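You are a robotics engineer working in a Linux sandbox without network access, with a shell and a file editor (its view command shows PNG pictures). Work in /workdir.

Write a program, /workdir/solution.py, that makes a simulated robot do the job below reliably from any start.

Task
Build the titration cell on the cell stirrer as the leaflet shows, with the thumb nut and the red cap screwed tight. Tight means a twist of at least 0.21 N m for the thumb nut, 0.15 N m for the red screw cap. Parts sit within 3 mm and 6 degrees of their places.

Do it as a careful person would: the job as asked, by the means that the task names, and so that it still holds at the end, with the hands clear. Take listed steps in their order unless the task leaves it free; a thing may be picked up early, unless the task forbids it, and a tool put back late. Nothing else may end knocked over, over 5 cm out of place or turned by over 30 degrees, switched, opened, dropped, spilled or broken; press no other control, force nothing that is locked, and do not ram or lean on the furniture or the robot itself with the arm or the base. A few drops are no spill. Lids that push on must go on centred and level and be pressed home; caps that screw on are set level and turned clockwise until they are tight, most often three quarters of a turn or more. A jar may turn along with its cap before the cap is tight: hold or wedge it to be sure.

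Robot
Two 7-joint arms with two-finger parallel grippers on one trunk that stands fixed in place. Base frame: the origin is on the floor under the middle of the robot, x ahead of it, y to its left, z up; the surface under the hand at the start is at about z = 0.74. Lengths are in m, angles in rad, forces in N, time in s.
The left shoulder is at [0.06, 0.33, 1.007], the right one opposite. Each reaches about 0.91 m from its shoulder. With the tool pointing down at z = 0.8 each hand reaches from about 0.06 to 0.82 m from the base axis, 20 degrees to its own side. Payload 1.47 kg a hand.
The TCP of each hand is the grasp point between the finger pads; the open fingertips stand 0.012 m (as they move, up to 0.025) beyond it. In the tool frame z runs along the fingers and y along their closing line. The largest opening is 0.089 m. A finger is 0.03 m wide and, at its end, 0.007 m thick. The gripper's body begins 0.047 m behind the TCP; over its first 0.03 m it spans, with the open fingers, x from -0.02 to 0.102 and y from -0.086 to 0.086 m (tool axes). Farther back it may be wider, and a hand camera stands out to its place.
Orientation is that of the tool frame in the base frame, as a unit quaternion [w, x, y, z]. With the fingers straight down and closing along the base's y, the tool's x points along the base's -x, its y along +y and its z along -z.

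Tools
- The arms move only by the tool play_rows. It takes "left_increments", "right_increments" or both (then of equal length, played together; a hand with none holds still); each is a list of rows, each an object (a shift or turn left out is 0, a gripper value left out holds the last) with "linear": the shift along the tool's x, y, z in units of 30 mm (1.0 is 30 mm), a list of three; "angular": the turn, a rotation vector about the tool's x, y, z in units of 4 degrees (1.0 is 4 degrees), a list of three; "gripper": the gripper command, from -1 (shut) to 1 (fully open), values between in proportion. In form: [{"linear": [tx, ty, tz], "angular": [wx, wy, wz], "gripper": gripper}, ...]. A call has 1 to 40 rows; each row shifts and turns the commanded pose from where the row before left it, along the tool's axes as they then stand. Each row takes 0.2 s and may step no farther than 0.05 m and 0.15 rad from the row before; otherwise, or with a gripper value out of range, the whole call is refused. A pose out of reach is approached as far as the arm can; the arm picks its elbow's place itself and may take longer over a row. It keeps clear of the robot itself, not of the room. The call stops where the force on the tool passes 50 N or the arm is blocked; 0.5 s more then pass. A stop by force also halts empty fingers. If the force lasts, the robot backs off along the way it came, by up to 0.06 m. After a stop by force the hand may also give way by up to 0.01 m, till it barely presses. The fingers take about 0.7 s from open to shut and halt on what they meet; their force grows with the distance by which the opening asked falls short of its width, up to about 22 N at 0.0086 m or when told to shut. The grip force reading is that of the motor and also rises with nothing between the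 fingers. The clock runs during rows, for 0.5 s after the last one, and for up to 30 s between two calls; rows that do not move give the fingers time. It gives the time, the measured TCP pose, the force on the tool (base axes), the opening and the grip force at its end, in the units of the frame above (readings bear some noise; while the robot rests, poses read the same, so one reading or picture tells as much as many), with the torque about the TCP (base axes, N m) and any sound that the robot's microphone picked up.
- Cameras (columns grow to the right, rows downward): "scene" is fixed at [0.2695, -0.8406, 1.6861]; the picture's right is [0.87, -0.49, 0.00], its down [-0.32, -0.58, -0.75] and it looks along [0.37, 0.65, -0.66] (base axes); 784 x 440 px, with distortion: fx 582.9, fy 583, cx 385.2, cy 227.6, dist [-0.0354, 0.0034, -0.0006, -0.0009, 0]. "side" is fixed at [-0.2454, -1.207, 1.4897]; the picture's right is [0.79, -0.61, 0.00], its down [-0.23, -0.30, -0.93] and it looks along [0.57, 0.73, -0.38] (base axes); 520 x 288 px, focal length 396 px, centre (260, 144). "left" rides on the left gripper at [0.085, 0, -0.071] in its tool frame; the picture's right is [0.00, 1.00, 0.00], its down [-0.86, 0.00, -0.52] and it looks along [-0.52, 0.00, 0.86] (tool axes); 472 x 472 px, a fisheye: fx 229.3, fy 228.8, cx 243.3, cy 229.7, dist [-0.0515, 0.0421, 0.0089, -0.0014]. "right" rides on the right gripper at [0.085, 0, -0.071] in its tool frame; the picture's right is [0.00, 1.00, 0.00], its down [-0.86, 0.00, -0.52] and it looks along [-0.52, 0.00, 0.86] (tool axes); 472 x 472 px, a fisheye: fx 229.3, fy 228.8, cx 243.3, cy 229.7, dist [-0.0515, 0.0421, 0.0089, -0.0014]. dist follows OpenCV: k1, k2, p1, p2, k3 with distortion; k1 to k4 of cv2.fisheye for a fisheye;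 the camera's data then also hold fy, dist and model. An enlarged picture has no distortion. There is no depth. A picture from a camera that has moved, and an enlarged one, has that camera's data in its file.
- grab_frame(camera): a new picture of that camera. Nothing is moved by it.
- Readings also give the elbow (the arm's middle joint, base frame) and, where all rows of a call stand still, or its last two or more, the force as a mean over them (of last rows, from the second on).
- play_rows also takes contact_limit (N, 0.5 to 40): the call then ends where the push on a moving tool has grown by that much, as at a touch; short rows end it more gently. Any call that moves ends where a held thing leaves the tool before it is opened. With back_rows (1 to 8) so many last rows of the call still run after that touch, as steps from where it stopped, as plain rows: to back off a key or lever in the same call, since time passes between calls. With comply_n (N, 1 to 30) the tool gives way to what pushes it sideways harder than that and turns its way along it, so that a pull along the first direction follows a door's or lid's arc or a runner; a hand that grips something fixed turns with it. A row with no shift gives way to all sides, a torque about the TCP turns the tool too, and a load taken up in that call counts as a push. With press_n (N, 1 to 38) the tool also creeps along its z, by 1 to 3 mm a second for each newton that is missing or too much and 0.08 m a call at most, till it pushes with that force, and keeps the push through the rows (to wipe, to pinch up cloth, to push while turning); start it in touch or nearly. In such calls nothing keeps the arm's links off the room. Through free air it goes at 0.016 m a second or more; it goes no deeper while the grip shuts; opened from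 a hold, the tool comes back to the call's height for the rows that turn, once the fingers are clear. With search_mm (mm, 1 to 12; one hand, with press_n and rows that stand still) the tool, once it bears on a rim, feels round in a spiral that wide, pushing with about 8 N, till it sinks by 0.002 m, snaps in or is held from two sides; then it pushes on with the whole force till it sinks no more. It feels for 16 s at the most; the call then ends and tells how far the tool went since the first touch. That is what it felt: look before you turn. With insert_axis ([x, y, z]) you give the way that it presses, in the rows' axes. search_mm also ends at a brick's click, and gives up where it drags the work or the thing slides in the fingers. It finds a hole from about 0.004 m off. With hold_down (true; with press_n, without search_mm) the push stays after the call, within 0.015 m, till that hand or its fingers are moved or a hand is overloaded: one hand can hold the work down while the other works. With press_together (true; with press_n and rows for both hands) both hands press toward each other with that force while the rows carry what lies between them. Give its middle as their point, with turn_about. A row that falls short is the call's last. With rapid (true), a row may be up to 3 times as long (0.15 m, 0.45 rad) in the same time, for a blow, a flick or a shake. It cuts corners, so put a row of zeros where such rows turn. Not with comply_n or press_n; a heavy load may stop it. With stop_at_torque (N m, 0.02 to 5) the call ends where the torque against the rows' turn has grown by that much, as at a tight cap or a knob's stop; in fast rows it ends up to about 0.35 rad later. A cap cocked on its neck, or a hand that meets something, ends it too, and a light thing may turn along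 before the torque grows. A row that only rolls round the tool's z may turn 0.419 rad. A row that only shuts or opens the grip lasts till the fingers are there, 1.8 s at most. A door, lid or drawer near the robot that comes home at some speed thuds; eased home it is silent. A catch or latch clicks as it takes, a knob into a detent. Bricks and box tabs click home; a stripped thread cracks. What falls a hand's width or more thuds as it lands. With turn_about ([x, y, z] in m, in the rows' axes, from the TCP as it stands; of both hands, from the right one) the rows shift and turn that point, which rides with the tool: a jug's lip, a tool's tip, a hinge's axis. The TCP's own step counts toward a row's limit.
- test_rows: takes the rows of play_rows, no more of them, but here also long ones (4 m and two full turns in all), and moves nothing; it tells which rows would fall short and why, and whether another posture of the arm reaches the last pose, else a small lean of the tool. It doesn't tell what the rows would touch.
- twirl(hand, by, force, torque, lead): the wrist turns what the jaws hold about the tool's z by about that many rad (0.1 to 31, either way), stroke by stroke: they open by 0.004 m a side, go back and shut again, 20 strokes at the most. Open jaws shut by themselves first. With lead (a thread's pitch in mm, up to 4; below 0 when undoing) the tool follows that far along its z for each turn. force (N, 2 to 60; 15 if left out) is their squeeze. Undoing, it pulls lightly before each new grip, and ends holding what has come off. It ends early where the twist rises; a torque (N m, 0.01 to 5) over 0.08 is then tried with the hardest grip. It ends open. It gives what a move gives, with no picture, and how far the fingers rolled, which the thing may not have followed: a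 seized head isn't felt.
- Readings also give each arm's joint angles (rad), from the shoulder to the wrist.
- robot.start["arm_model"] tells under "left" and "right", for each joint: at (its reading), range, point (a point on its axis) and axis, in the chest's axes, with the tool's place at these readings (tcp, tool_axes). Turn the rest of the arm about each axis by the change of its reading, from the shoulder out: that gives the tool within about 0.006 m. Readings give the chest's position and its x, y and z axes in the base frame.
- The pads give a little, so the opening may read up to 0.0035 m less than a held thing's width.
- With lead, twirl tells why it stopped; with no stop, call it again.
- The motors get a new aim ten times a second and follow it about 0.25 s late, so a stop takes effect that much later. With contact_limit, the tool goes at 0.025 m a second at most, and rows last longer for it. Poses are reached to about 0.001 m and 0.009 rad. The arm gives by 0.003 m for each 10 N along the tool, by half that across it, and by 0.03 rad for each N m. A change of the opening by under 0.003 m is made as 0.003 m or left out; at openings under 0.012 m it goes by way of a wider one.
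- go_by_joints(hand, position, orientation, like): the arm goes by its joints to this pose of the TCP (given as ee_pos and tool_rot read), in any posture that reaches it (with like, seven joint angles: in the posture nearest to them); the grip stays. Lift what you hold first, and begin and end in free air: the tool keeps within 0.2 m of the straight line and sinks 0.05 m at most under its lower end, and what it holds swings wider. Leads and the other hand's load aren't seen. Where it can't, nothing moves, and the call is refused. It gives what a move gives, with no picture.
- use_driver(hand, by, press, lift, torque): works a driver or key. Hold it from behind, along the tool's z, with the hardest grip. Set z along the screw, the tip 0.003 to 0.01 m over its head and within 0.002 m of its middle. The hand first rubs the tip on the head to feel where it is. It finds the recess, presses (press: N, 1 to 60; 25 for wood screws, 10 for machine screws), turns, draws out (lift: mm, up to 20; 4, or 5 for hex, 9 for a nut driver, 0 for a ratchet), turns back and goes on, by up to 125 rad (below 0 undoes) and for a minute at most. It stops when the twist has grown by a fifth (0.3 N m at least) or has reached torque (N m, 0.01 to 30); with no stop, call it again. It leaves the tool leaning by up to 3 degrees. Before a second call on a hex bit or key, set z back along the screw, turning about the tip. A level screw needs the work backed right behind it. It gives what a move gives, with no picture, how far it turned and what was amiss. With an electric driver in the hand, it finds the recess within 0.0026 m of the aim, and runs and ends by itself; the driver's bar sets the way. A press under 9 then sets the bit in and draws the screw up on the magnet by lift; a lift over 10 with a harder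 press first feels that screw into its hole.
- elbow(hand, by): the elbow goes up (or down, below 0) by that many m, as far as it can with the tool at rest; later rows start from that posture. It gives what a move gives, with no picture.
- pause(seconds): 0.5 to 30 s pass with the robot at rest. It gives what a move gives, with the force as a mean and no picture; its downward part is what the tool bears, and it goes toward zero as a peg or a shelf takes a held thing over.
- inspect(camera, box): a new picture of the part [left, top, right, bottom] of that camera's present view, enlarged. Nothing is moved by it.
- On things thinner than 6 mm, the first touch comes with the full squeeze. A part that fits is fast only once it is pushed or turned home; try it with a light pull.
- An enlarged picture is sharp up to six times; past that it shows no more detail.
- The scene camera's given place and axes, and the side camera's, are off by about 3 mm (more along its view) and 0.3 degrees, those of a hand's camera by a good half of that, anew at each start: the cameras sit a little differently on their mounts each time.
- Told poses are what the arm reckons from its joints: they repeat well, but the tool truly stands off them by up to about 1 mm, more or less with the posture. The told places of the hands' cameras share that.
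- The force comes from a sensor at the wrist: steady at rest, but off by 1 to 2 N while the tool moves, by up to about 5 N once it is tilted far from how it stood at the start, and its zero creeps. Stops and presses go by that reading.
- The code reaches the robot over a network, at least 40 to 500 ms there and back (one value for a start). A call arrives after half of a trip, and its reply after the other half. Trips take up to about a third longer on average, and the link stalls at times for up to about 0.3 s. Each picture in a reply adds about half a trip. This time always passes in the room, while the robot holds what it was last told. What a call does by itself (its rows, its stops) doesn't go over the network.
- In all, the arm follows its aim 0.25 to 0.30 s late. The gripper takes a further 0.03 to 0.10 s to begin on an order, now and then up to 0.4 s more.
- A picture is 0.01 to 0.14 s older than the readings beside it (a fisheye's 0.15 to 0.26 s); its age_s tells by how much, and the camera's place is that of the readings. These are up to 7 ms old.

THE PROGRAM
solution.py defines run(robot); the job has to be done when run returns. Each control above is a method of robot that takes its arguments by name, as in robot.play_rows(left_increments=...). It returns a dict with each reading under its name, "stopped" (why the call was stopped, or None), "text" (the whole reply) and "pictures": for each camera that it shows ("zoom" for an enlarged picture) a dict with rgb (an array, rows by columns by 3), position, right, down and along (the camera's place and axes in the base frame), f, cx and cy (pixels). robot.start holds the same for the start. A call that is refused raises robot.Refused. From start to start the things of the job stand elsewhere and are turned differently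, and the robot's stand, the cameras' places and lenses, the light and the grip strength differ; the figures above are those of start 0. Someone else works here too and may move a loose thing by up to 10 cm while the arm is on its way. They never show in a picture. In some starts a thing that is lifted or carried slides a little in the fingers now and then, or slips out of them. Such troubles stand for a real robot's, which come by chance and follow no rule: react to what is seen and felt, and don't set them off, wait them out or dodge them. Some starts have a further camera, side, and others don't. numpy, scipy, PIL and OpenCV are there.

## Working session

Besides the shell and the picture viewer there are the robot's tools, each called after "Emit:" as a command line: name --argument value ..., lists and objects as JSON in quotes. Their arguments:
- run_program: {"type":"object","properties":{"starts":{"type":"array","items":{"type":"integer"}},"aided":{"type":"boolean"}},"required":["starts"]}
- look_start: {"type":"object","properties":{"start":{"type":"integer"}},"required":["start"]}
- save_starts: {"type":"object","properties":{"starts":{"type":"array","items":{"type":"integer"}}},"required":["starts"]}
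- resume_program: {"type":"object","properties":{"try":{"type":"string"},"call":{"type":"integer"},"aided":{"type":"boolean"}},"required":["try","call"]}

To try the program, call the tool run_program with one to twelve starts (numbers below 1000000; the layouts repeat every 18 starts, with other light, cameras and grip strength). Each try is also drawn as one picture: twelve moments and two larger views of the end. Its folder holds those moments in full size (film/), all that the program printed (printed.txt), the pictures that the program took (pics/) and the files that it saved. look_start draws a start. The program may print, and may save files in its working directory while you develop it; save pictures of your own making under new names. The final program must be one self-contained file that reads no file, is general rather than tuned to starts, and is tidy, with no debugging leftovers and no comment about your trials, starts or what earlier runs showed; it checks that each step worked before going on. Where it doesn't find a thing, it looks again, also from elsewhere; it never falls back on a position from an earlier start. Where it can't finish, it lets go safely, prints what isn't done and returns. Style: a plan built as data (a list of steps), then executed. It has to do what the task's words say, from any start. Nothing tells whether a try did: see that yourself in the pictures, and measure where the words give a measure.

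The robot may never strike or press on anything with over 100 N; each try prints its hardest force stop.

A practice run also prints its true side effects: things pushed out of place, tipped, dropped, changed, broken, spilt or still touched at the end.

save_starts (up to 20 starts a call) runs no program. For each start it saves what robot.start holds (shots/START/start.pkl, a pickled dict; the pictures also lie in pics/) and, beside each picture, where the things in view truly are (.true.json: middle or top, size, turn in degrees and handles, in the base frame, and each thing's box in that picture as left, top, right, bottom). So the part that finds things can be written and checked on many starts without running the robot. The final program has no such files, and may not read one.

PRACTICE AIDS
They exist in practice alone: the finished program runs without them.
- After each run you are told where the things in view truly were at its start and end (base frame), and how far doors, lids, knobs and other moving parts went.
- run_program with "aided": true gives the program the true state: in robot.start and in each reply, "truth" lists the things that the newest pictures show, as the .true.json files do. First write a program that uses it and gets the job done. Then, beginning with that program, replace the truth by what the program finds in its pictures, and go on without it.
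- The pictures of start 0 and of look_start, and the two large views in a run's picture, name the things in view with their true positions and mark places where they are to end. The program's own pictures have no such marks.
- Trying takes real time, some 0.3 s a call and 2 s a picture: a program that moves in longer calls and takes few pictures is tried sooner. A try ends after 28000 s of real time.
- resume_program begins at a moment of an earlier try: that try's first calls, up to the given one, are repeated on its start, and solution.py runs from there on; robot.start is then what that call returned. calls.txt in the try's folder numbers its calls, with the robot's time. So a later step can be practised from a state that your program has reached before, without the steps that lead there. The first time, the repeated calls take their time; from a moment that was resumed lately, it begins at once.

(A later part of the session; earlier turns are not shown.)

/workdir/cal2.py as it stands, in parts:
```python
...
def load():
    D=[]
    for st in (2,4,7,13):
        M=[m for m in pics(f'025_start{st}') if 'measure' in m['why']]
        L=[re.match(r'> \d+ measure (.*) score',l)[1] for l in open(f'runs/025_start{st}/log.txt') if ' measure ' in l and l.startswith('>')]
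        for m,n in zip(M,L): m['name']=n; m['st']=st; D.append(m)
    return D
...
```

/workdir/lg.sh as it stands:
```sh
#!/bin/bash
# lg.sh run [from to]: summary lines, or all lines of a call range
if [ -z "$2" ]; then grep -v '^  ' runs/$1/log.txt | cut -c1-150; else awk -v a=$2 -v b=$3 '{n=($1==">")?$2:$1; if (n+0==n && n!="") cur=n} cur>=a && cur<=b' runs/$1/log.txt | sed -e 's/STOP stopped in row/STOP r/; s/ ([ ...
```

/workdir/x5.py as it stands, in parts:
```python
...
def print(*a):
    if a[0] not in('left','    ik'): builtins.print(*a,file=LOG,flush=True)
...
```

```bash
cd /workdir && grep -v "^  [0-9]" runs/055_start9/log.txt | sed -n '/fit the black electrode/,/TROUBLE 1071/p' | cut -c1-190; grep offset runs/055_start9/log.txt
```

```text
== fit the black electrode call 636
> plan black electrode left cost 2.0 lean 25 head -40 p[-5.0, 4.2, 103.4] cpu 0.7
> 643 measure black electrode score 0.69/0.78 moved [0.1, 0.3] head -40 err [1.4, -0.2, 0.0] tilt 0 
> seating lean 25 head -61 p[613.2, 104.7, 942.5] cost 0.5
!! OWN DROP black electrode [602.0, -29.0, 882.0]
!! TROUBLE 653 the black electrode slipped out of the fingers
!! LOST black electrode [600.3, -2.1, 995.2] [{'name': 'black indicator electrode', 'centre': [0.645, 0.012, 0.747], 'size': [0.015, 0.015, 0.104], 'yaw': -57.0, 'tilt': 87, 'foot_top_z': [0
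> 656 TRACED lost ['black electrode']
> 656 RECOVERED
== fit the black electrode call 656
> 700 FALLEN black electrode views 6 near [663.0, 27.0] 0.78 [-0.8, 1.7, 0.1] tilt 87/87
> 700 RETRIEVED black electrode cpu 4.4
> LAYOVER black electrode ([386.0, -20.0, 744.0], [0.86, -0.5, 0.05]) cost 9.9 cpu 30.1
> plan black electrode left cost 2.9 lean 92 head 180 p[-19.1, 0.0, 81.3] cpu 0.2
> 703 search stirrer 0.27 moved [6.0, -3.0] cpu 0.1 err [8.7, -3.2, -0.0] tilt 0 yaw -0.9
> seating lean 5 head -30 p[456.5, -60.9, 768.1] cost 0.3
> 713 lower short 0.0 True
> 757 FALLEN black electrode views 5 near [457.0, -58.0] 0.67 [2.4, 4.6, 0.1] tilt 87/87
> 757 RETRIEVED black electrode cpu 3.9
> plan black electrode right cost 2.5 lean 82 head 0 p[-18.7, 0.0, 88.7] cpu 1.0
> seating lean 82 head 111 p[622.3, 82.0, 927.1] cost 0.5
  REFUSED go_by_joints it found no way there; nothing moved
> 775 measure left sleeve score 0.10/0.06 moved [9.0, 10.4] head 111 err [10.0, 10.0, -0.0] tilt 0 | hold err [0.1, 0.8, 1.0] tilt 3
> 778 measure left sleeve score 0.00/0.00 moved [-9.0, -9.0] head 111 err [-8.0, -9.3, -0.0] tilt 0 | hold err [0.4, 0.6, 0.9] tilt 3
> 781 search lid 0.39 moved [0.0, 5.0] cpu 0.2 err [1.5, 4.2, -0.0] tilt 0 yaw -0.0
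> 784 search lid 0.10 moved [168.0, -124.0] cpu 0.2 err [169.0, -124.4, -0.0] tilt 0 yaw 140.7
> 787 search lid 0.02 moved [-265.0, -192.0] cpu 0.1 err [-263.8, -192.3, -0.0] tilt 0 yaw -62.4
> 790 search lid 0.48 moved [-1.0, 4.0] cpu 0.2 err [-0.1, 3.4, -0.0] tilt 0 yaw -179.8
> SEEK left sleeve [565.3, 116.9, 882.0] err [-1.7, -1.1, -0.0] tilt 0
> seating lean 82 head -8 p[546.8, 120.1, 927.1] cost 2.0
> 793 measure left sleeve score 0.32/0.55 moved [12.2, -2.8] head -8 err [10.5, -3.9, -0.0] tilt 0 | hold err [3.4, -0.4, 3.2] tilt 5
> 796 measure left sleeve score 0.00/0.00 moved [-9.0, -9.0] head -9 err [-10.7, -10.1, -0.0] tilt 0 | hold err [3.6, -0.2, 3.9] tilt 5
> 799 search lid 0.39 moved [2.0, 1.0] cpu 0.2 err [1.5, 4.2, -0.0] tilt 0 yaw -0.1
> 802 search lid 0.11 moved [231.0, -123.0] cpu 0.2 err [230.8, -119.6, -0.0] tilt 0 yaw -120.6
> 805 search lid 0.02 moved [-264.0, -194.0] cpu 0.2 err [-263.9, -190.2, -0.0] tilt 0 yaw -67.4
> 808 search lid 0.48 moved [-0.0, -0.0] cpu 0.2 err [-0.3, 3.2, -0.0] tilt 0 yaw -179.7
> SEEK left sleeve [565.1, 116.7, 882.0] err [-1.9, -1.3, -0.0] tilt 0
> seating lean 82 head -8 p[546.6, 119.8, 927.1] cost 2.0
> 811 measure left sleeve score 0.37/0.56 moved [14.7, -2.0] head -8 err [12.8, -3.4, -0.0] tilt 0 | hold err [3.2, -0.4, 6.4] tilt 5
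> 814 measure left sleeve score 0.00/0.00 moved [-9.0, -9.0] head -8 err [-10.9, -10.3, -0.0] tilt 0 | hold err [3.2, -0.7, 6.0] tilt 5
> 817 search lid 0.39 moved [1.0, 1.0] cpu 0.2 err [1.1, 4.1, -0.0] tilt 0 yaw -0.5
> 820 search lid 0.11 moved [168.0, -129.0] cpu 0.2 err [167.8, -125.8, -0.0] tilt 0 yaw 144.1
> 823 search lid 0.02 moved [-265.0, -233.0] cpu 0.2 err [-265.1, -230.3, -0.0] tilt 0 yaw -78.8
> 826 search lid 0.48 moved [0.0, 0.0] cpu 0.2 err [-0.0, 3.4, -0.0] tilt 0 yaw -180.0
> SEEK left sleeve [565.4, 117.0, 882.0] err [-1.6, -1.0, -0.0] tilt 0
!! TROUBLE 826 the left sleeve does not stay where it is seen
> seating lean -5 head -30 p[463.0, -60.5, 767.8] cost 0.4
> 829 lower short -1.4 True
> 831 RECOVERED
== fit the black electrode call 831
> 873 FALLEN black electrode views 5 near [455.0, -52.0] 0.64 [1.3, 5.9, 0.1] tilt 87/87
> 873 RETRIEVED black electrode cpu 3.5
> plan black electrode right cost 2.9 lean 72 head 0 p[-20.6, 0.0, 90.1] cpu 1.0
> seating lean 72 head -10 p[546.2, 120.3, 929.5] cost 0.9
> 886 measure left sleeve score 1.00/0.95 moved [3.6, -2.0] head -10 err [1.0, -1.0, -0.0] tilt 0 | hold err [0.3, -0.7, 0.0] tilt 3
> 891 lower short -0.0 True
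> 895 measure black electrode score 0.46/0.46 moved [-0.0, 0.2] head -10 err [-0.0, 0.1, -0.0] tilt 0 
== fit the gas tube call 895
> plan gas tube right cost 1.3 lean 15 head 0 p[-2.1, 0.0, 100.3] cpu 0.7
> 902 measure gas tube score 0.79/0.77 moved [-1.0, -0.5] head 1 err [0.2, -0.2, -0.0] tilt 0 
> seating lean 15 head 30 p[615.4, 96.6, 939.0] cost 0.6
> 910 measure right sleeve score 1.00/1.00 moved [-1.0, 2.8] head 30 err [-0.0, 0.3, -0.0] tilt 0 | hold err [-0.1, -0.2, 0.2] tilt 0
> 915 lower short 0.3 True
> 919 measure gas tube score 0.74/0.74 moved [0.5, 0.2] head 30 err [-0.5, -0.5, -0.0] tilt 0 
== fit the generator call 919
> plan generator right cost 2.5 lean 15 head -20 p[2.1, -0.8, 100.2] cpu 0.7
> 926 measure generator score 0.81/0.85 moved [-0.5, -0.4] head -20 err [-0.4, -0.1, 0.0] tilt 0 
> seating lean 15 head 50 p[601.0, 132.0, 939.5] cost 1.8
> 936 measure wide sleeve score 0.33/0.25 moved [-2.8, -2.0] head 50 err [13.1, 42.6, -0.0] tilt 0 | hold err [0.0, 0.0, 0.1] tilt 0
> 940 measure wide sleeve score 0.18/0.18 moved [-10.8, -11.6] head 50 err [5.1, 33.1, -0.0] tilt 0 | hold err [-0.2, -0.8, 0.3] tilt 0
> 943 search lid 0.38 moved [-1.0, -1.0] cpu 0.1 err [-0.1, 4.3, -0.0] tilt 0 yaw 0.9
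> 946 search lid 0.11 moved [228.0, -122.0] cpu 0.1 err [228.5, -117.3, -0.0] tilt 0 yaw -120.3
> 949 search lid 0.02 moved [-269.0, -190.0] cpu 0.1 err [-267.9, -184.9, -0.0] tilt 0 yaw -55.8
> 952 search lid 0.47 moved [-2.0, -2.0] cpu 0.1 err [-1.4, 3.1, -0.0] tilt 0 yaw -175.8
> SEEK wide sleeve [595.8, 129.3, 882.0] err [11.8, 43.3, -0.0] tilt 0
> seating lean 15 head 55 p[596.8, 130.8, 939.5] cost 1.7
> 956 measure wide sleeve score 0.15/0.27 moved [0.6, 1.5] head 55 err [12.4, 44.8, -0.0] tilt 0 | hold err [-0.5, -0.5, 0.5] tilt 0
> 960 measure wide sleeve score 0.29/0.25 moved [-3.0, -10.0] head 55 err [8.8, 33.3, -0.0] tilt 0 | hold err [0.1, 0.1, 0.3] tilt 0
> 963 search lid 0.39 moved [1.0, 1.0] cpu 0.1 err [-0.1, 3.8, -0.0] tilt 0 yaw 1.5
> 966 search lid 0.11 moved [230.0, -95.0] cpu 0.1 err [228.7, -92.1, -0.0] tilt 0 yaw -13.9
> 969 search lid 0.02 moved [-263.0, -184.0] cpu 0.1 err [-264.8, -181.2, -0.0] tilt 0 yaw -62.3
> 972 search lid 0.47 moved [-1.0, -1.0] cpu 0.1 err [-2.0, 2.1, -0.0] tilt 0 yaw -176.3
> SEEK wide sleeve [595.4, 128.2, 882.0] err [11.4, 42.2, -0.0] tilt 0
> seating lean 15 head 55 p[596.4, 129.7, 939.5] cost 1.6
> 976 measure wide sleeve score 0.25/0.24 moved [0.9, -0.2] head 55 err [12.3, 42.0, -0.0] tilt 0 | hold err [-0.2, -0.2, 0.7] tilt 0
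> 980 measure wide sleeve score 0.29/0.27 moved [-2.1, -8.3] head 55 err [9.2, 33.9, -0.0] tilt 0 | hold err [-0.0, -0.4, 0.7] tilt 0
> 983 search lid 0.39 moved [1.0, 1.0] cpu 0.1 err [-1.0, 3.4, -0.0] tilt 0 yaw 1.6
> 986 search lid 0.11 moved [231.0, -121.0] cpu 0.1 err [229.0, -118.9, -0.0] tilt 0 yaw -123.8
> 989 search lid 0.02 moved [-266.0, -239.0] cpu 0.1 err [-267.6, -236.7, -0.0] tilt 0 yaw -83.7
> 992 search lid 0.47 moved [0.0, 0.0] cpu 0.1 err [-1.5, 2.5, -0.0] tilt 0 yaw -176.2
> SEEK wide sleeve [595.8, 128.6, 882.0] err [11.8, 42.6, -0.0] tilt 0
!! TROUBLE 992 the wide sleeve does not stay where it is seen
> seating lean 15 head 10 p[564.4, -355.8, 840.5] cost 0.2
> 996 lower short 1.1 True
> 998 RECOVERED
== fit the generator call 998
> plan generator right cost 2.5 lean 15 head -20 p[2.1, -0.8, 100.2] cpu 0.7
> 1005 measure generator score 0.81/0.85 moved [0.7, -0.3] head -20 err [0.3, -0.5, 0.0] tilt 0 
> seating lean 15 head 55 p[596.9, 130.2, 939.4] cost 1.7
> 1015 measure wide sleeve score 0.19/0.26 moved [-2.4, 1.4] head 55 err [9.4, 44.0, -0.0] tilt 0 | hold err [-0.6, -0.3, 0.3] tilt 0
> 1019 measure wide sleeve score 0.27/0.28 moved [-2.4, -9.5] head 55 err [9.4, 33.1, -0.0] tilt 0 | hold err [0.3, 0.0, -0.2] tilt 0
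> 1022 search lid 0.38 moved [0.0, 1.0] cpu 0.1 err [-1.1, 3.4, -0.0] tilt 0 yaw 3.9
> 1025 search lid 0.11 moved [231.0, -122.0] cpu 0.2 err [229.2, -119.6, -0.0] tilt 0 yaw -124.9
> 1028 search lid 0.02 moved [-264.0, -197.0] cpu 0.1 err [-265.9, -194.9, -0.0] tilt 0 yaw -60.1
> 1031 search lid 0.47 moved [-0.0, -1.0] cpu 0.1 err [-2.0, 1.8, -0.0] tilt 0 yaw -176.1
> SEEK wide sleeve [595.3, 127.9, 882.0] err [11.3, 41.9, -0.0] tilt 0
> seating lean 15 head 55 p[596.4, 129.5, 939.4] cost 1.7
> 1035 measure wide sleeve score 0.13/0.30 moved [-0.5, 2.3] head 55 err [10.8, 44.2, -0.0] tilt 0 | hold err [-0.0, -0.4, 1.0] tilt 1
> 1039 measure wide sleeve score 0.32/0.25 moved [-2.1, -9.9] head 55 err [9.2, 32.0, -0.0] tilt 0 | hold err [-0.3, -0.4, 0.4] tilt 1
> 1042 search lid 0.39 moved [1.0, 1.0] cpu 0.1 err [-0.6, 3.1, -0.0] tilt 0 yaw 2.2
> 1045 search lid 0.11 moved [168.0, -127.0] cpu 0.1 err [166.1, -125.1, -0.0] tilt 0 yaw 142.4
> 1048 search lid 0.01 moved [-264.0, -173.0] cpu 0.1 err [-266.3, -171.2, -0.0] tilt 0 yaw -81.3
> 1051 search lid 0.47 moved [0.0, 1.0] cpu 0.1 err [-1.9, 2.7, -0.0] tilt 0 yaw -175.2
> SEEK wide sleeve [595.1, 128.9, 882.0] err [11.1, 42.9, -0.0] tilt 0
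> seating lean 15 head 56 p[596.2, 130.6, 939.4] cost 1.7
> 1055 measure wide sleeve score 0.20/0.24 moved [0.9, 2.0] head 56 err [12.0, 44.9, -0.0] tilt 0 | hold err [0.4, -0.5, 1.1] tilt 1
> 1059 measure wide sleeve score 0.30/0.30 moved [-1.4, -9.6] head 56 err [9.6, 33.3, -0.0] tilt 0 | hold err [-0.3, 0.0, 1.3] tilt 1
> 1062 search lid 0.39 moved [1.0, 1.0] cpu 0.1 err [-1.3, 3.6, -0.0] tilt 0 yaw 3.1
> 1065 search lid 0.11 moved [205.0, -115.0] cpu 0.1 err [203.6, -112.1, -0.0] tilt 0 yaw -62.0
> 1068 search lid 0.02 moved [-263.0, -195.0] cpu 0.1 err [-264.7, -192.2, -0.0] tilt 0 yaw -76.6
> 1071 search lid 0.47 moved [0.0, -0.0] cpu 0.1 err [-1.7, 2.6, -0.0] tilt 0 yaw -175.0
> SEEK wide sleeve [595.2, 128.8, 882.0] err [11.2, 42.8, -0.0] tilt 0
!! TROUBLE 1071 the wide sleeve does not stay where it is seen
> 194 offset disc [-1.8, -1.0] fit 0.91 err [1.6, 0.2, 0.0] tilt 180
> 199 offset disc [-1.4, -1.0] fit 0.91 err [1.6, 0.1, 0.0] tilt 180
> 227 offset disc [-0.3, -0.2] fit 0.81 err [-1.0, 0.0, 0.0] tilt 180
```

```bash
cd /workdir && cat > trk.py <<'E'
"trk.py RUN name... : changes of true places over a run"
import sys,pickle,numpy as np
M=pickle.load(open(f'runs/{sys.argv[1]}/meta.pkl','rb')); last={}
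for m in M:
    for t in m['truth'] or []:
        if any(k in t['name'] for k in sys.argv[2:]):
            c=np.array(t['centre'])
            if t['name'] not in last or np.abs(c-last[t['name']]).max()>0.0011: print(m['n'],m.get('step'),t['name'],t['centre'],t['yaw'],t['tilt']); last[t['name']]=c
E
python trk.py 055_start9 stirr "cell body" | tail -22; ./lg.sh 055_start9 700 715 170
```

```text
4 find the kit cell stirrer [0.583, 0.09, 0.831] 161.0 0
4 find the kit glass cell body [0.378, 0.037, 0.79] 12.0 0
4 find the kit stirring disc [0.667, -0.077, 0.745] -43.0 0
77 fit the glass glass cell body [0.518, 0.168, 0.898] 82.0 0
85 fit the glass glass cell body [0.589, 0.107, 0.832] 82.0 0
103 None stirring disc [0.634, 0.029, 0.745] 76.0 180
171 fit the disc stirring disc [0.453, -0.06, 0.745] 57.0 180
184 fit the disc stirring disc [0.561, 0.119, 0.938] 77.0 179
192 fit the disc stirring disc [0.587, 0.106, 0.791] 75.0 180
225 centre the disc stirring disc [0.589, 0.107, 0.791] 75.0 180
256 fit the lid stirring disc [0.582, 0.1, 0.791] 79.0 180
886 fit the black electrode cell stirrer [0.585, 0.089, 0.831] 162.0 0
886 fit the black electrode stirring disc [0.584, 0.101, 0.791] 80.0 180
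  700 t1142 r go_b  p[220.6, -330.0, 1150.6] d F[0.7, -0.2, -0.2] T[0.02, 0.09, -0.03] w88.4/0  
> 700 FALLEN black electrode views 6 near [663.0, 27.0] 0.78 [-0.8, 1.7, 0.1] tilt 87/87
> 700 RETRIEVED black electrode cpu 4.4
> LAYOVER black electrode ([386.0, -20.0, 744.0], [0.86, -0.5, 0.05]) cost 9.9 cpu 30.1
> plan black electrode left cost 2.9 lean 92 head 180 p[-19.1, 0.0, 81.3] cpu 0.2
  701 t1175 l go_b  p[610.1, 58.9, 1069.9] d F[0.2, 0.4, -1.1] T[-0.1, -0.02, 0.0] w88.9/0  
  702 t1176 l paus  p[610.0, 58.8, 1069.8] d[0.0, 0.9, 0.3] F[0.1, 0.4, -0.8] T[-0.11, -0.03, -0.01] w88.9/0  
> 703 search stirrer 0.27 moved [6.0, -3.0] cpu 0.1 err [8.7, -3.2, -0.0] tilt 0 yaw -0.9
  704 t1178 l play1 {'grip': 25.0} p[610.0, 58.8, 1069.8] d[0.0, 0.9, 0.3] F[0.2, 0.1, -0.5] T[-0.05, -0.01, 0.0] w24.9/0  
  705 t1180 l go_b  p[668.5, 30.8, 879.6] d F[0.1, 0.1, -0.5] T[-0.02, -0.01, 0.0] w24.9/0  
  706 t1181 l play1  p[668.4, 30.7, 880.0] d[0.5, 0.6, 0.5] F[0.0, 0.2, -0.6] T[-0.04, -0.01, -0.01] w24.9/0  
  707 t1186 l play19 {'conta': 6.0} p[667.9, 31.2, 786.0] d[-0.0, 1.1, 0.2] F[0.0, 0.8, -0.5] T[-0.11, -0.02, -0.02] w24.9/0  
  708 t1188 l play7 {'conta': 6.0} p[668.6, 30.8, 767.9] d[0.7, 0.7, 0.1] F[-0.1, 0.8, -0.4] T[-0.12, -0.03, -0.02] w24.9/0  
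  709 t1189 l play1 {'grip': 0.0} p[668.6, 30.8, 768.1] d[0.7, 0.7, 0.3] F[0.0, 0.6, -0.4] T[-0.09, -0.02, -0.01] w14.3/25  
  710 t1192 l play13  p[668.9, 31.2, 868.8] d[1.0, 1.1, 1.0] F[-0.2, 0.5, -0.6] T[-0.07, -0.04, -0.01] w14.3/25  
> seating lean 5 head -30 p[456.5, -60.9, 768.1] cost 0.3
  711 t1194 l go_b  p[668.9, 31.6, 968.1] d F[0.0, 0.6, -0.7] T[-0.09, -0.01, -0.01] w14.3/24  
  712 t1196 l go_b  p[456.7, -61.1, 788.0] d F[0.1, 0.4, -0.7] T[-0.08, 0.0, 0.01] w14.3/25  
  713 t1199 l play10 {'conta': 5.0} p[456.5, -61.4, 768.1] d[-0.0, -0.5, 8.0] F[-0.1, 0.4, -0.4] T[-0.06, -0.03, 0.0] w14.3/25 STOP r 9 touch
> 713 lower short 0.0 True
  714 t1200 l play1 {'grip': 20.0} p[456.5, -61.4, 768.1] d[0.0, 0.0, 0.0] F[-0.2, 0.4, -0.4] T[-0.07, -0.04, -0.01] w19.6/0  
  715 t1202 l play5  p[456.6, -61.3, 803.8] d[0.1, 0.1, 0.7] F[-0.2, 0.5, -0.5] T[-0.09, -0.04, -0.02] w19.6/0  
```

```bash
cd /workdir && ./lg.sh 055_start9 199 258 190; python - <<'E'
import pickle
M=pickle.load(open('/workdir/runs/055_start9/meta.pkl','rb'))
for m in M:
    if 190<m['n']<300: print(m['n'],[(t['name'][:9],t['centre'],t['yaw'],t['tilt']) for t in m['truth'] or [] if any(k in t['name'] for k in('stirr','body'))])
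E
```

```text
> 199 offset disc [-1.4, -1.0] fit 0.91 err [1.6, 0.1, 0.0] tilt 180
> plan gas tube right cost 1.3 lean 10 head 80 p[-0.8, -4.3, 99.4] cpu 0.8
  200 t327 l go_b  p[219.9, 329.7, 1150.0] d F[0.6, 0.0, -0.2] T[-0.02, 0.06, 0.01] w25.5/0  
  201 t329 r go_b  p[503.2, -299.7, 1069.6] d F[0.5, -0.2, -0.3] T[0.03, 0.06, 0.0] w88.9/0  
  202 t330 r paus  p[503.2, -299.7, 1069.6] d[-0.8, -0.6, 0.1] F[0.3, -0.2, -0.2] T[0.03, 0.04, 0.0] w88.9/0  
  204 t332 r play1 {'grip': 25.0} p[503.3, -299.4, 1069.5] d[-0.7, -0.3, -0.0] F[0.6, -0.3, -0.1] T[0.04, 0.07, 0.01] w24.4/0  
  205 t335 r go_b  p[566.4, -299.5, 887.8] d F[0.1, 0.2, 0.2] T[-0.05, 0.01, 0.0] w24.4/0  
  206 t336 r paus  p[566.3, -299.3, 888.0] d[-0.7, -0.4, 0.6] F[0.2, 0.1, 0.1] T[-0.02, 0.03, 0.01] w24.4/0  
> 207 measure gas tube score 0.75/0.74 moved [0.0, -0.1] head 80 err [-0.2, 0.2, 0.0] tilt 0 
  208 t337 r play1  p[566.3, -299.3, 888.0] d[-0.7, -0.3, 0.6] F[0.3, -0.1, 0.1] T[0.0, 0.04, 0.01] w24.4/0  
  209 t339 r play6 {'conta': 6.0} p[566.5, -299.4, 861.2] d[-0.5, -0.4, -0.2] F[0.4, -0.1, 0.0] T[0.02, 0.05, 0.0] w24.4/0  
  210 t341 r play7 {'conta': 6.0} p[566.3, -299.4, 843.6] d[-0.7, -0.4, 0.2] F[0.1, -0.1, -0.1] T[0.02, 0.0, -0.01] w24.4/0  
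  211 t342 r play1 {'grip': 0.0} p[567.1, -300.1, 843.5] d[0.1, -1.1, 0.1] F[0.2, -0.2, 0.0] T[0.02, 0.03, -0.01] w14.7/25  
  212 t344 r play7  p[566.5, -300.0, 892.8] d[-0.5, -1.0, -0.6] F[0.3, 0.0, 0.2] T[-0.03, 0.05, -0.01] w14.7/25  
> seating lean 10 head 100 p[589.6, 100.8, 896.5] cost 2.7
  213 t346 r go_b  p[566.6, -299.7, 951.9] d F[0.3, -0.1, -0.1] T[0.02, 0.04, -0.02] w14.7/24  
  214 t348 r go_b  p[542.3, 46.6, 1061.1] d F[0.0, -0.2, -0.3] T[0.03, 0.0, -0.02] w14.7/25  
  215 t350 r go_b  p[565.2, 65.7, 1002.1] d F[0.2, 0.1, -0.2] T[-0.02, 0.03, 0.0] w14.7/25  
  216 t351 r paus  p[565.3, 65.6, 1002.0] d[0.1, -0.5, 0.5] F[0.3, 0.1, 0.1] T[-0.02, 0.04, 0.0] w14.7/25  
> 217 measure glass score 0.75/0.83 moved [-1.7, 0.3] head 100 err [-0.6, 0.4, 0.0] tilt 0 | hold err [0.4, -0.2, 0.5] tilt 0
  218 t353 r go_b  p[588.0, 101.5, 1001.6] d F[0.2, 0.0, -0.2] T[-0.01, 0.02, -0.01] w14.7/25  
  219 t357 r play19 {'conta': 5.0} p[587.5, 100.7, 908.0] d[-0.4, -0.4, 1.5] F[-0.1, -0.1, 0.1] T[0.01, -0.01, -0.01] w14.7/25  
  220 t360 r play7 {'conta': 5.0} p[587.9, 100.8, 896.5] d[-0.0, -0.3, 8.0] F[0.5, 0.3, 0.8] T[-0.02, 0.0, 0.0] w14.7/25 STOP r 7 touch
> 220 lower short -0.0 True
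  221 t363 r play12 {'press': 5.0} p[591.2, 103.1, 896.3] d[3.3, 2.3, -0.2] F[-0.5, -0.5, 5.1] T[-0.06, 0.11, -0.01] w14.7/25  
  222 t366 r play14  p[591.6, 103.0, 996.6] d[0.4, -0.1, -4.7] F[0.2, -0.1, -0.2] T[0.01, 0.03, -0.02] w14.7/25  
  223 t368 r go_b  p[529.7, 96.7, 1001.7] d F[0.0, -0.3, 0.1] T[0.02, 0.01, -0.02] w14.7/25  
  224 t370 r paus  p[529.7, 96.7, 1001.8] d[0.4, -0.1, -0.2] F[0.1, 0.0, -0.1] T[0.0, 0.01, -0.01] w14.7/25  
> 225 measure glass score 0.68/0.72 moved [-0.0, -0.1] head 100 err [-0.7, 0.3, 0.0] tilt 0 | hold err [-0.2, -0.1, 0.3] tilt 0
  226 t371 r paus  p[529.7, 96.7, 1001.8] d[0.4, -0.1, -0.2] F[-0.1, -0.2, 0.2] T[0.01, -0.02, 0.0] w14.7/25  
> 227 offset disc [-0.3, -0.2] fit 0.81 err [-1.0, 0.0, 0.0] tilt 180
  228 t372 r play2  p[529.4, 96.4, 1011.8] d[-0.3, -0.3, 0.0] F[0.1, -0.2, -0.2] T[0.02, 0.02, -0.01] w14.7/25  
> seating lean 10 head 80 p[567.1, -300.1, 843.5] cost 0.4
  229 t373 r go_b  p[518.7, 86.3, 1041.0] d F[-0.1, -0.2, 0.1] T[0.02, -0.02, -0.01] w14.3/25  
  230 t375 r go_b  p[567.2, -300.6, 953.5] d F[0.1, -0.1, -0.4] T[0.02, 0.02, 0.0] w14.3/25  
  231 t376 r go_b  p[567.7, -299.9, 893.0] d F[0.0, 0.0, -0.3] T[-0.01, 0.01, 0.0] w14.3/25  
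  232 t377 r paus  p[568.0, -299.9, 893.3] d[0.9, 0.2, -0.2] F[0.3, 0.0, -0.1] T[-0.01, 0.04, 0.0] w14.3/25  
> 233 measure rack score 0.61/0.79 moved [-0.0, 0.2] head 80 err [0.2, -0.1, 0.0] tilt 0 yaw 179.7 | hold err [0.6, 0.4, -0.2] tilt 0
  234 t378 r go_b  p[567.9, -299.9, 893.3] d F[0.2, -0.3, 0.2] T[0.03, 0.03, 0.0] w14.3/25  
  235 t379 r play1  p[568.0, -299.9, 893.2] d[0.4, -0.1, -0.3] F[0.3, -0.2, -0.1] T[0.02, 0.05, 0.0] w14.3/24  
  236 t384 r play24 {'conta': 2.5} p[567.9, -299.6, 863.8] d[0.3, 0.2, 0.3] F[0.2, 0.1, 0.0] T[-0.01, 0.02, -0.02] w14.3/25  
  237 t387 r play10 {'conta': 5.0} p[568.1, -299.8, 843.5] d[0.5, 0.0, 8.0] F[0.2, -0.3, 0.3] T[0.03, 0.04, -0.01] w14.3/25 STOP r 9 touch
> 237 lower short -0.0 True
  238 t388 r play1 {'grip': 20.0} p[568.1, -299.8, 843.5] d[0.0, 0.0, 0.0] F[0.3, 0.0, 0.2] T[-0.01, 0.04, -0.01] w19.6/0  
  239 t390 r play6  p[568.2, -299.9, 888.7] d[0.1, -0.1, 0.2] F[0.4, 0.0, 0.0] T[0.0, 0.06, -0.01] w19.6/0  
> 239 RECOVERED
== fit the lid call 239
> plan lid left cost 2.2 lean 20 head -70 p[-1.5, -22.3, 51.0] cpu 0.5
  240 t393 r go_b  p[220.2, -330.4, 1150.1] d F[0.4, -0.1, 0.2] T[0.02, 0.07, 0.0] w19.6/0  
  241 t396 l go_b  p[720.6, 274.0, 1069.0] d F[0.6, -0.3, -0.2] T[0.02, 0.06, 0.01] w25.5/0  
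  242 t397 l paus  p[720.2, 273.9, 1069.3] d[-0.1, 0.1, -0.2] F[0.6, -0.1, 0.1] T[-0.01, 0.06, 0.01] w25.5/0  
  244 t399 l play1 {'grip': 28.0} p[720.2, 273.9, 1069.3] d[-0.1, 0.1, -0.2] F[0.6, -0.1, -0.1] T[-0.02, 0.07, 0.01] w28.4/0  
  245 t400 l go_b  p[803.9, 258.0, 888.8] d F[0.3, 0.2, -0.4] T[-0.06, 0.0, 0.01] w28.4/0  
  246 t401 l paus  p[804.0, 258.5, 889.3] d[0.1, 0.3, 0.3] F[0.3, -0.1, -0.3] T[-0.02, 0.0, 0.02] w28.4/0  
> 247 measure lid score 0.41/0.48 moved [-0.8, 1.5] head -3 err [1.8, 1.2, -0.0] tilt 0 yaw -0.4 
  248 t402 l play1  p[802.6, 258.9, 888.7] d[-0.3, -0.5, -0.3] F[0.4, -0.2, -0.1] T[0.0, 0.03, 0.03] w28.4/0  
  249 t406 l play17 {'conta': 6.0} p[803.3, 259.2, 809.1] d[0.4, -0.2, 0.1] F[0.2, -0.1, -0.2] T[-0.01, -0.01, 0.02] w28.4/0  
  250 t409 l play7 {'conta': 6.0} p[802.9, 259.3, 791.2] d[-0.0, -0.1, 0.2] F[0.4, -0.2, -0.3] T[-0.01, 0.02, 0.03] w28.4/0  
  251 t410 l play1 {'grip': 0.0} p[803.0, 259.2, 791.3] d[0.1, -0.2, 0.3] F[0.3, 0.0, 0.1] T[-0.04, 0.03, 0.01] w16.7/25  
  252 t411 l play3  p[802.3, 259.1, 811.0] d[-0.6, -0.3, 0.0] F[0.8, -0.1, -1.1] T[-0.02, 0.06, 0.02] w16.7/24  
> seating lean 20 head 91 p[597.2, 127.9, 926.3] cost 0.4
  253 t412 l go_b  p[802.2, 258.5, 841.1] d F[0.2, 0.2, -1.2] T[-0.06, -0.04, 0.01] w16.7/25  
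  254 t415 l go_b  p[538.4, 67.3, 1074.3] d F[0.5, 0.2, -1.4] T[0.05, 0.04, 0.01] w16.7/25  
  255 t416 l paus  p[538.3, 67.3, 1074.3] d[0.5, 0.0, 0.0] F[0.6, 0.3, -1.2] T[0.03, 0.05, 0.02] w16.7/24  
> 256 measure stirrer score 0.44/0.52 moved [2.1, 0.2] head 90 err [1.6, 0.5, 0.0] tilt 0 yaw -0.6 | hold err [1.2, 1.0, 0.9] tilt 1 yaw 0.3
  257 t418 l paus  p[538.3, 67.3, 1074.2] d[0.5, 0.0, -0.1] F[0.5, 0.3, -1.3] T[0.04, 0.05, 0.01] w16.7/25  
> 258 hold lid was [1.3, 0.9, 0.3] tilt 0/1 yaw 0.3 fit 0.23 [1.0, 1.0, -0.1] tilt 0/1 yaw -0.1 head 90 w 16.7
192 [('cell stir', [0.583, 0.09, 0.831], 161.0, 0), ('glass cel', [0.589, 0.107, 0.832], 82.0, 0), ('stirring ', [0.587, 0.106, 0.791], 75.0, 180)]
194 [('cell stir', [0.583, 0.09, 0.831], 161.0, 0), ('glass cel', [0.589, 0.107, 0.832], 82.0, 0), ('stirring ', [0.587, 0.106, 0.791], 75.0, 180)]
197 [('cell stir', [0.583, 0.09, 0.831], 161.0, 0), ('glass cel', [0.589, 0.107, 0.832], 82.0, 0), ('stirring ', [0.587, 0.106, 0.791], 75.0, 180)]
199 [('cell stir', [0.583, 0.09, 0.831], 161.0, 0), ('glass cel', [0.589, 0.107, 0.832], 82.0, 0), ('stirring ', [0.587, 0.106, 0.791], 75.0, 180)]
203 [('cell stir', [0.583, 0.09, 0.831], 161.0, 0), ('glass cel', [0.589, 0.107, 0.832], 82.0, 0), ('stirring ', [0.587, 0.106, 0.791], 75.0, 180)]
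207 [('cell stir', [0.583, 0.09, 0.831], 161.0, 0), ('glass cel', [0.589, 0.107, 0.832], 82.0, 0), ('stirring ', [0.587, 0.106, 0.791], 75.0, 180)]
217 [('cell stir', [0.583, 0.09, 0.831], 161.0, 0), ('glass cel', [0.589, 0.107, 0.832], 82.0, 0), ('stirring ', [0.587, 0.106, 0.791], 75.0, 180)]
225 [('cell stir', [0.583, 0.09, 0.831], 161.0, 0), ('glass cel', [0.589, 0.107, 0.832], 82.0, 0), ('stirring ', [0.589, 0.107, 0.791], 75.0, 180)]
227 [('cell stir', [0.583, 0.09, 0.831], 161.0, 0), ('glass cel', [0.589, 0.107, 0.832], 82.0, 0), ('stirring ', [0.589, 0.107, 0.791], 75.0, 180)]
233 [('cell stir', [0.583, 0.09, 0.831], 161.0, 0), ('glass cel', [0.589, 0.107, 0.832], 82.0, 0), ('stirring ', [0.589, 0.107, 0.791], 75.0, 180)]
243 [('cell stir', [0.583, 0.09, 0.831], 161.0, 0), ('glass cel', [0.589, 0.107, 0.832], 82.0, 0), ('stirring ', [0.589, 0.107, 0.791], 75.0, 180)]
247 [('cell stir', [0.583, 0.09, 0.831], 161.0, 0), ('glass cel', [0.589, 0.107, 0.832], 82.0, 0), ('stirring ', [0.589, 0.107, 0.791], 75.0, 180)]
256 [('cell stir', [0.583, 0.09, 0.831], 161.0, 0), ('glass cel', [0.589, 0.107, 0.832], 84.0, 0), ('stirring ', [0.582, 0.1, 0.791], 79.0, 180)]
258 [('cell stir', [0.583, 0.09, 0.831], 161.0, 0), ('glass cel', [0.589, 0.107, 0.832], 84.0, 0), ('stirring ', [0.582, 0.1, 0.791], 79.0, 180)]
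268 [('cell stir', [0.583, 0.09, 0.831], 161.0, 0), ('glass cel', [0.589, 0.107, 0.832], 84.0, 0), ('stirring ', [0.582, 0.1, 0.791], 79.0, 180)]
271 [('cell stir', [0.583, 0.09, 0.831], 161.0, 0), ('glass cel', [0.589, 0.107, 0.832], 84.0, 0), ('stirring ', [0.582, 0.1, 0.791], 79.0, 180)]
275 [('cell stir', [0.583, 0.09, 0.831], 161.0, 0), ('glass cel', [0.589, 0.107, 0.832], 84.0, 0), ('stirring ', [0.582, 0.1, 0.791], 79.0, 180)]
285 [('cell stir', [0.583, 0.09, 0.831], 161.0, 0), ('glass cel', [0.589, 0.107, 0.832], 84.0, 0), ('stirring ', [0.582, 0.1, 0.791], 79.0, 180)]
291 [('cell stir', [0.583, 0.09, 0.831], 161.0, 0), ('glass cel', [0.589, 0.107, 0.832], 84.0, 0), ('stirring ', [0.582, 0.1, 0.791], 79.0, 180)]
294 [('cell stir', [0.583, 0.09, 0.831], 161.0, 0), ('glass cel', [0.589, 0.107, 0.832], 84.0, 0), ('stirring ', [0.582, 0.1, 0.791], 79.0, 180)]
297 [('cell stir', [0.583, 0.09, 0.831], 161.0, 0), ('glass cel', [0.589, 0.107, 0.832], 84.0, 0), ('stirring ', [0.582, 0.1, 0.791], 79.0, 180)]
```

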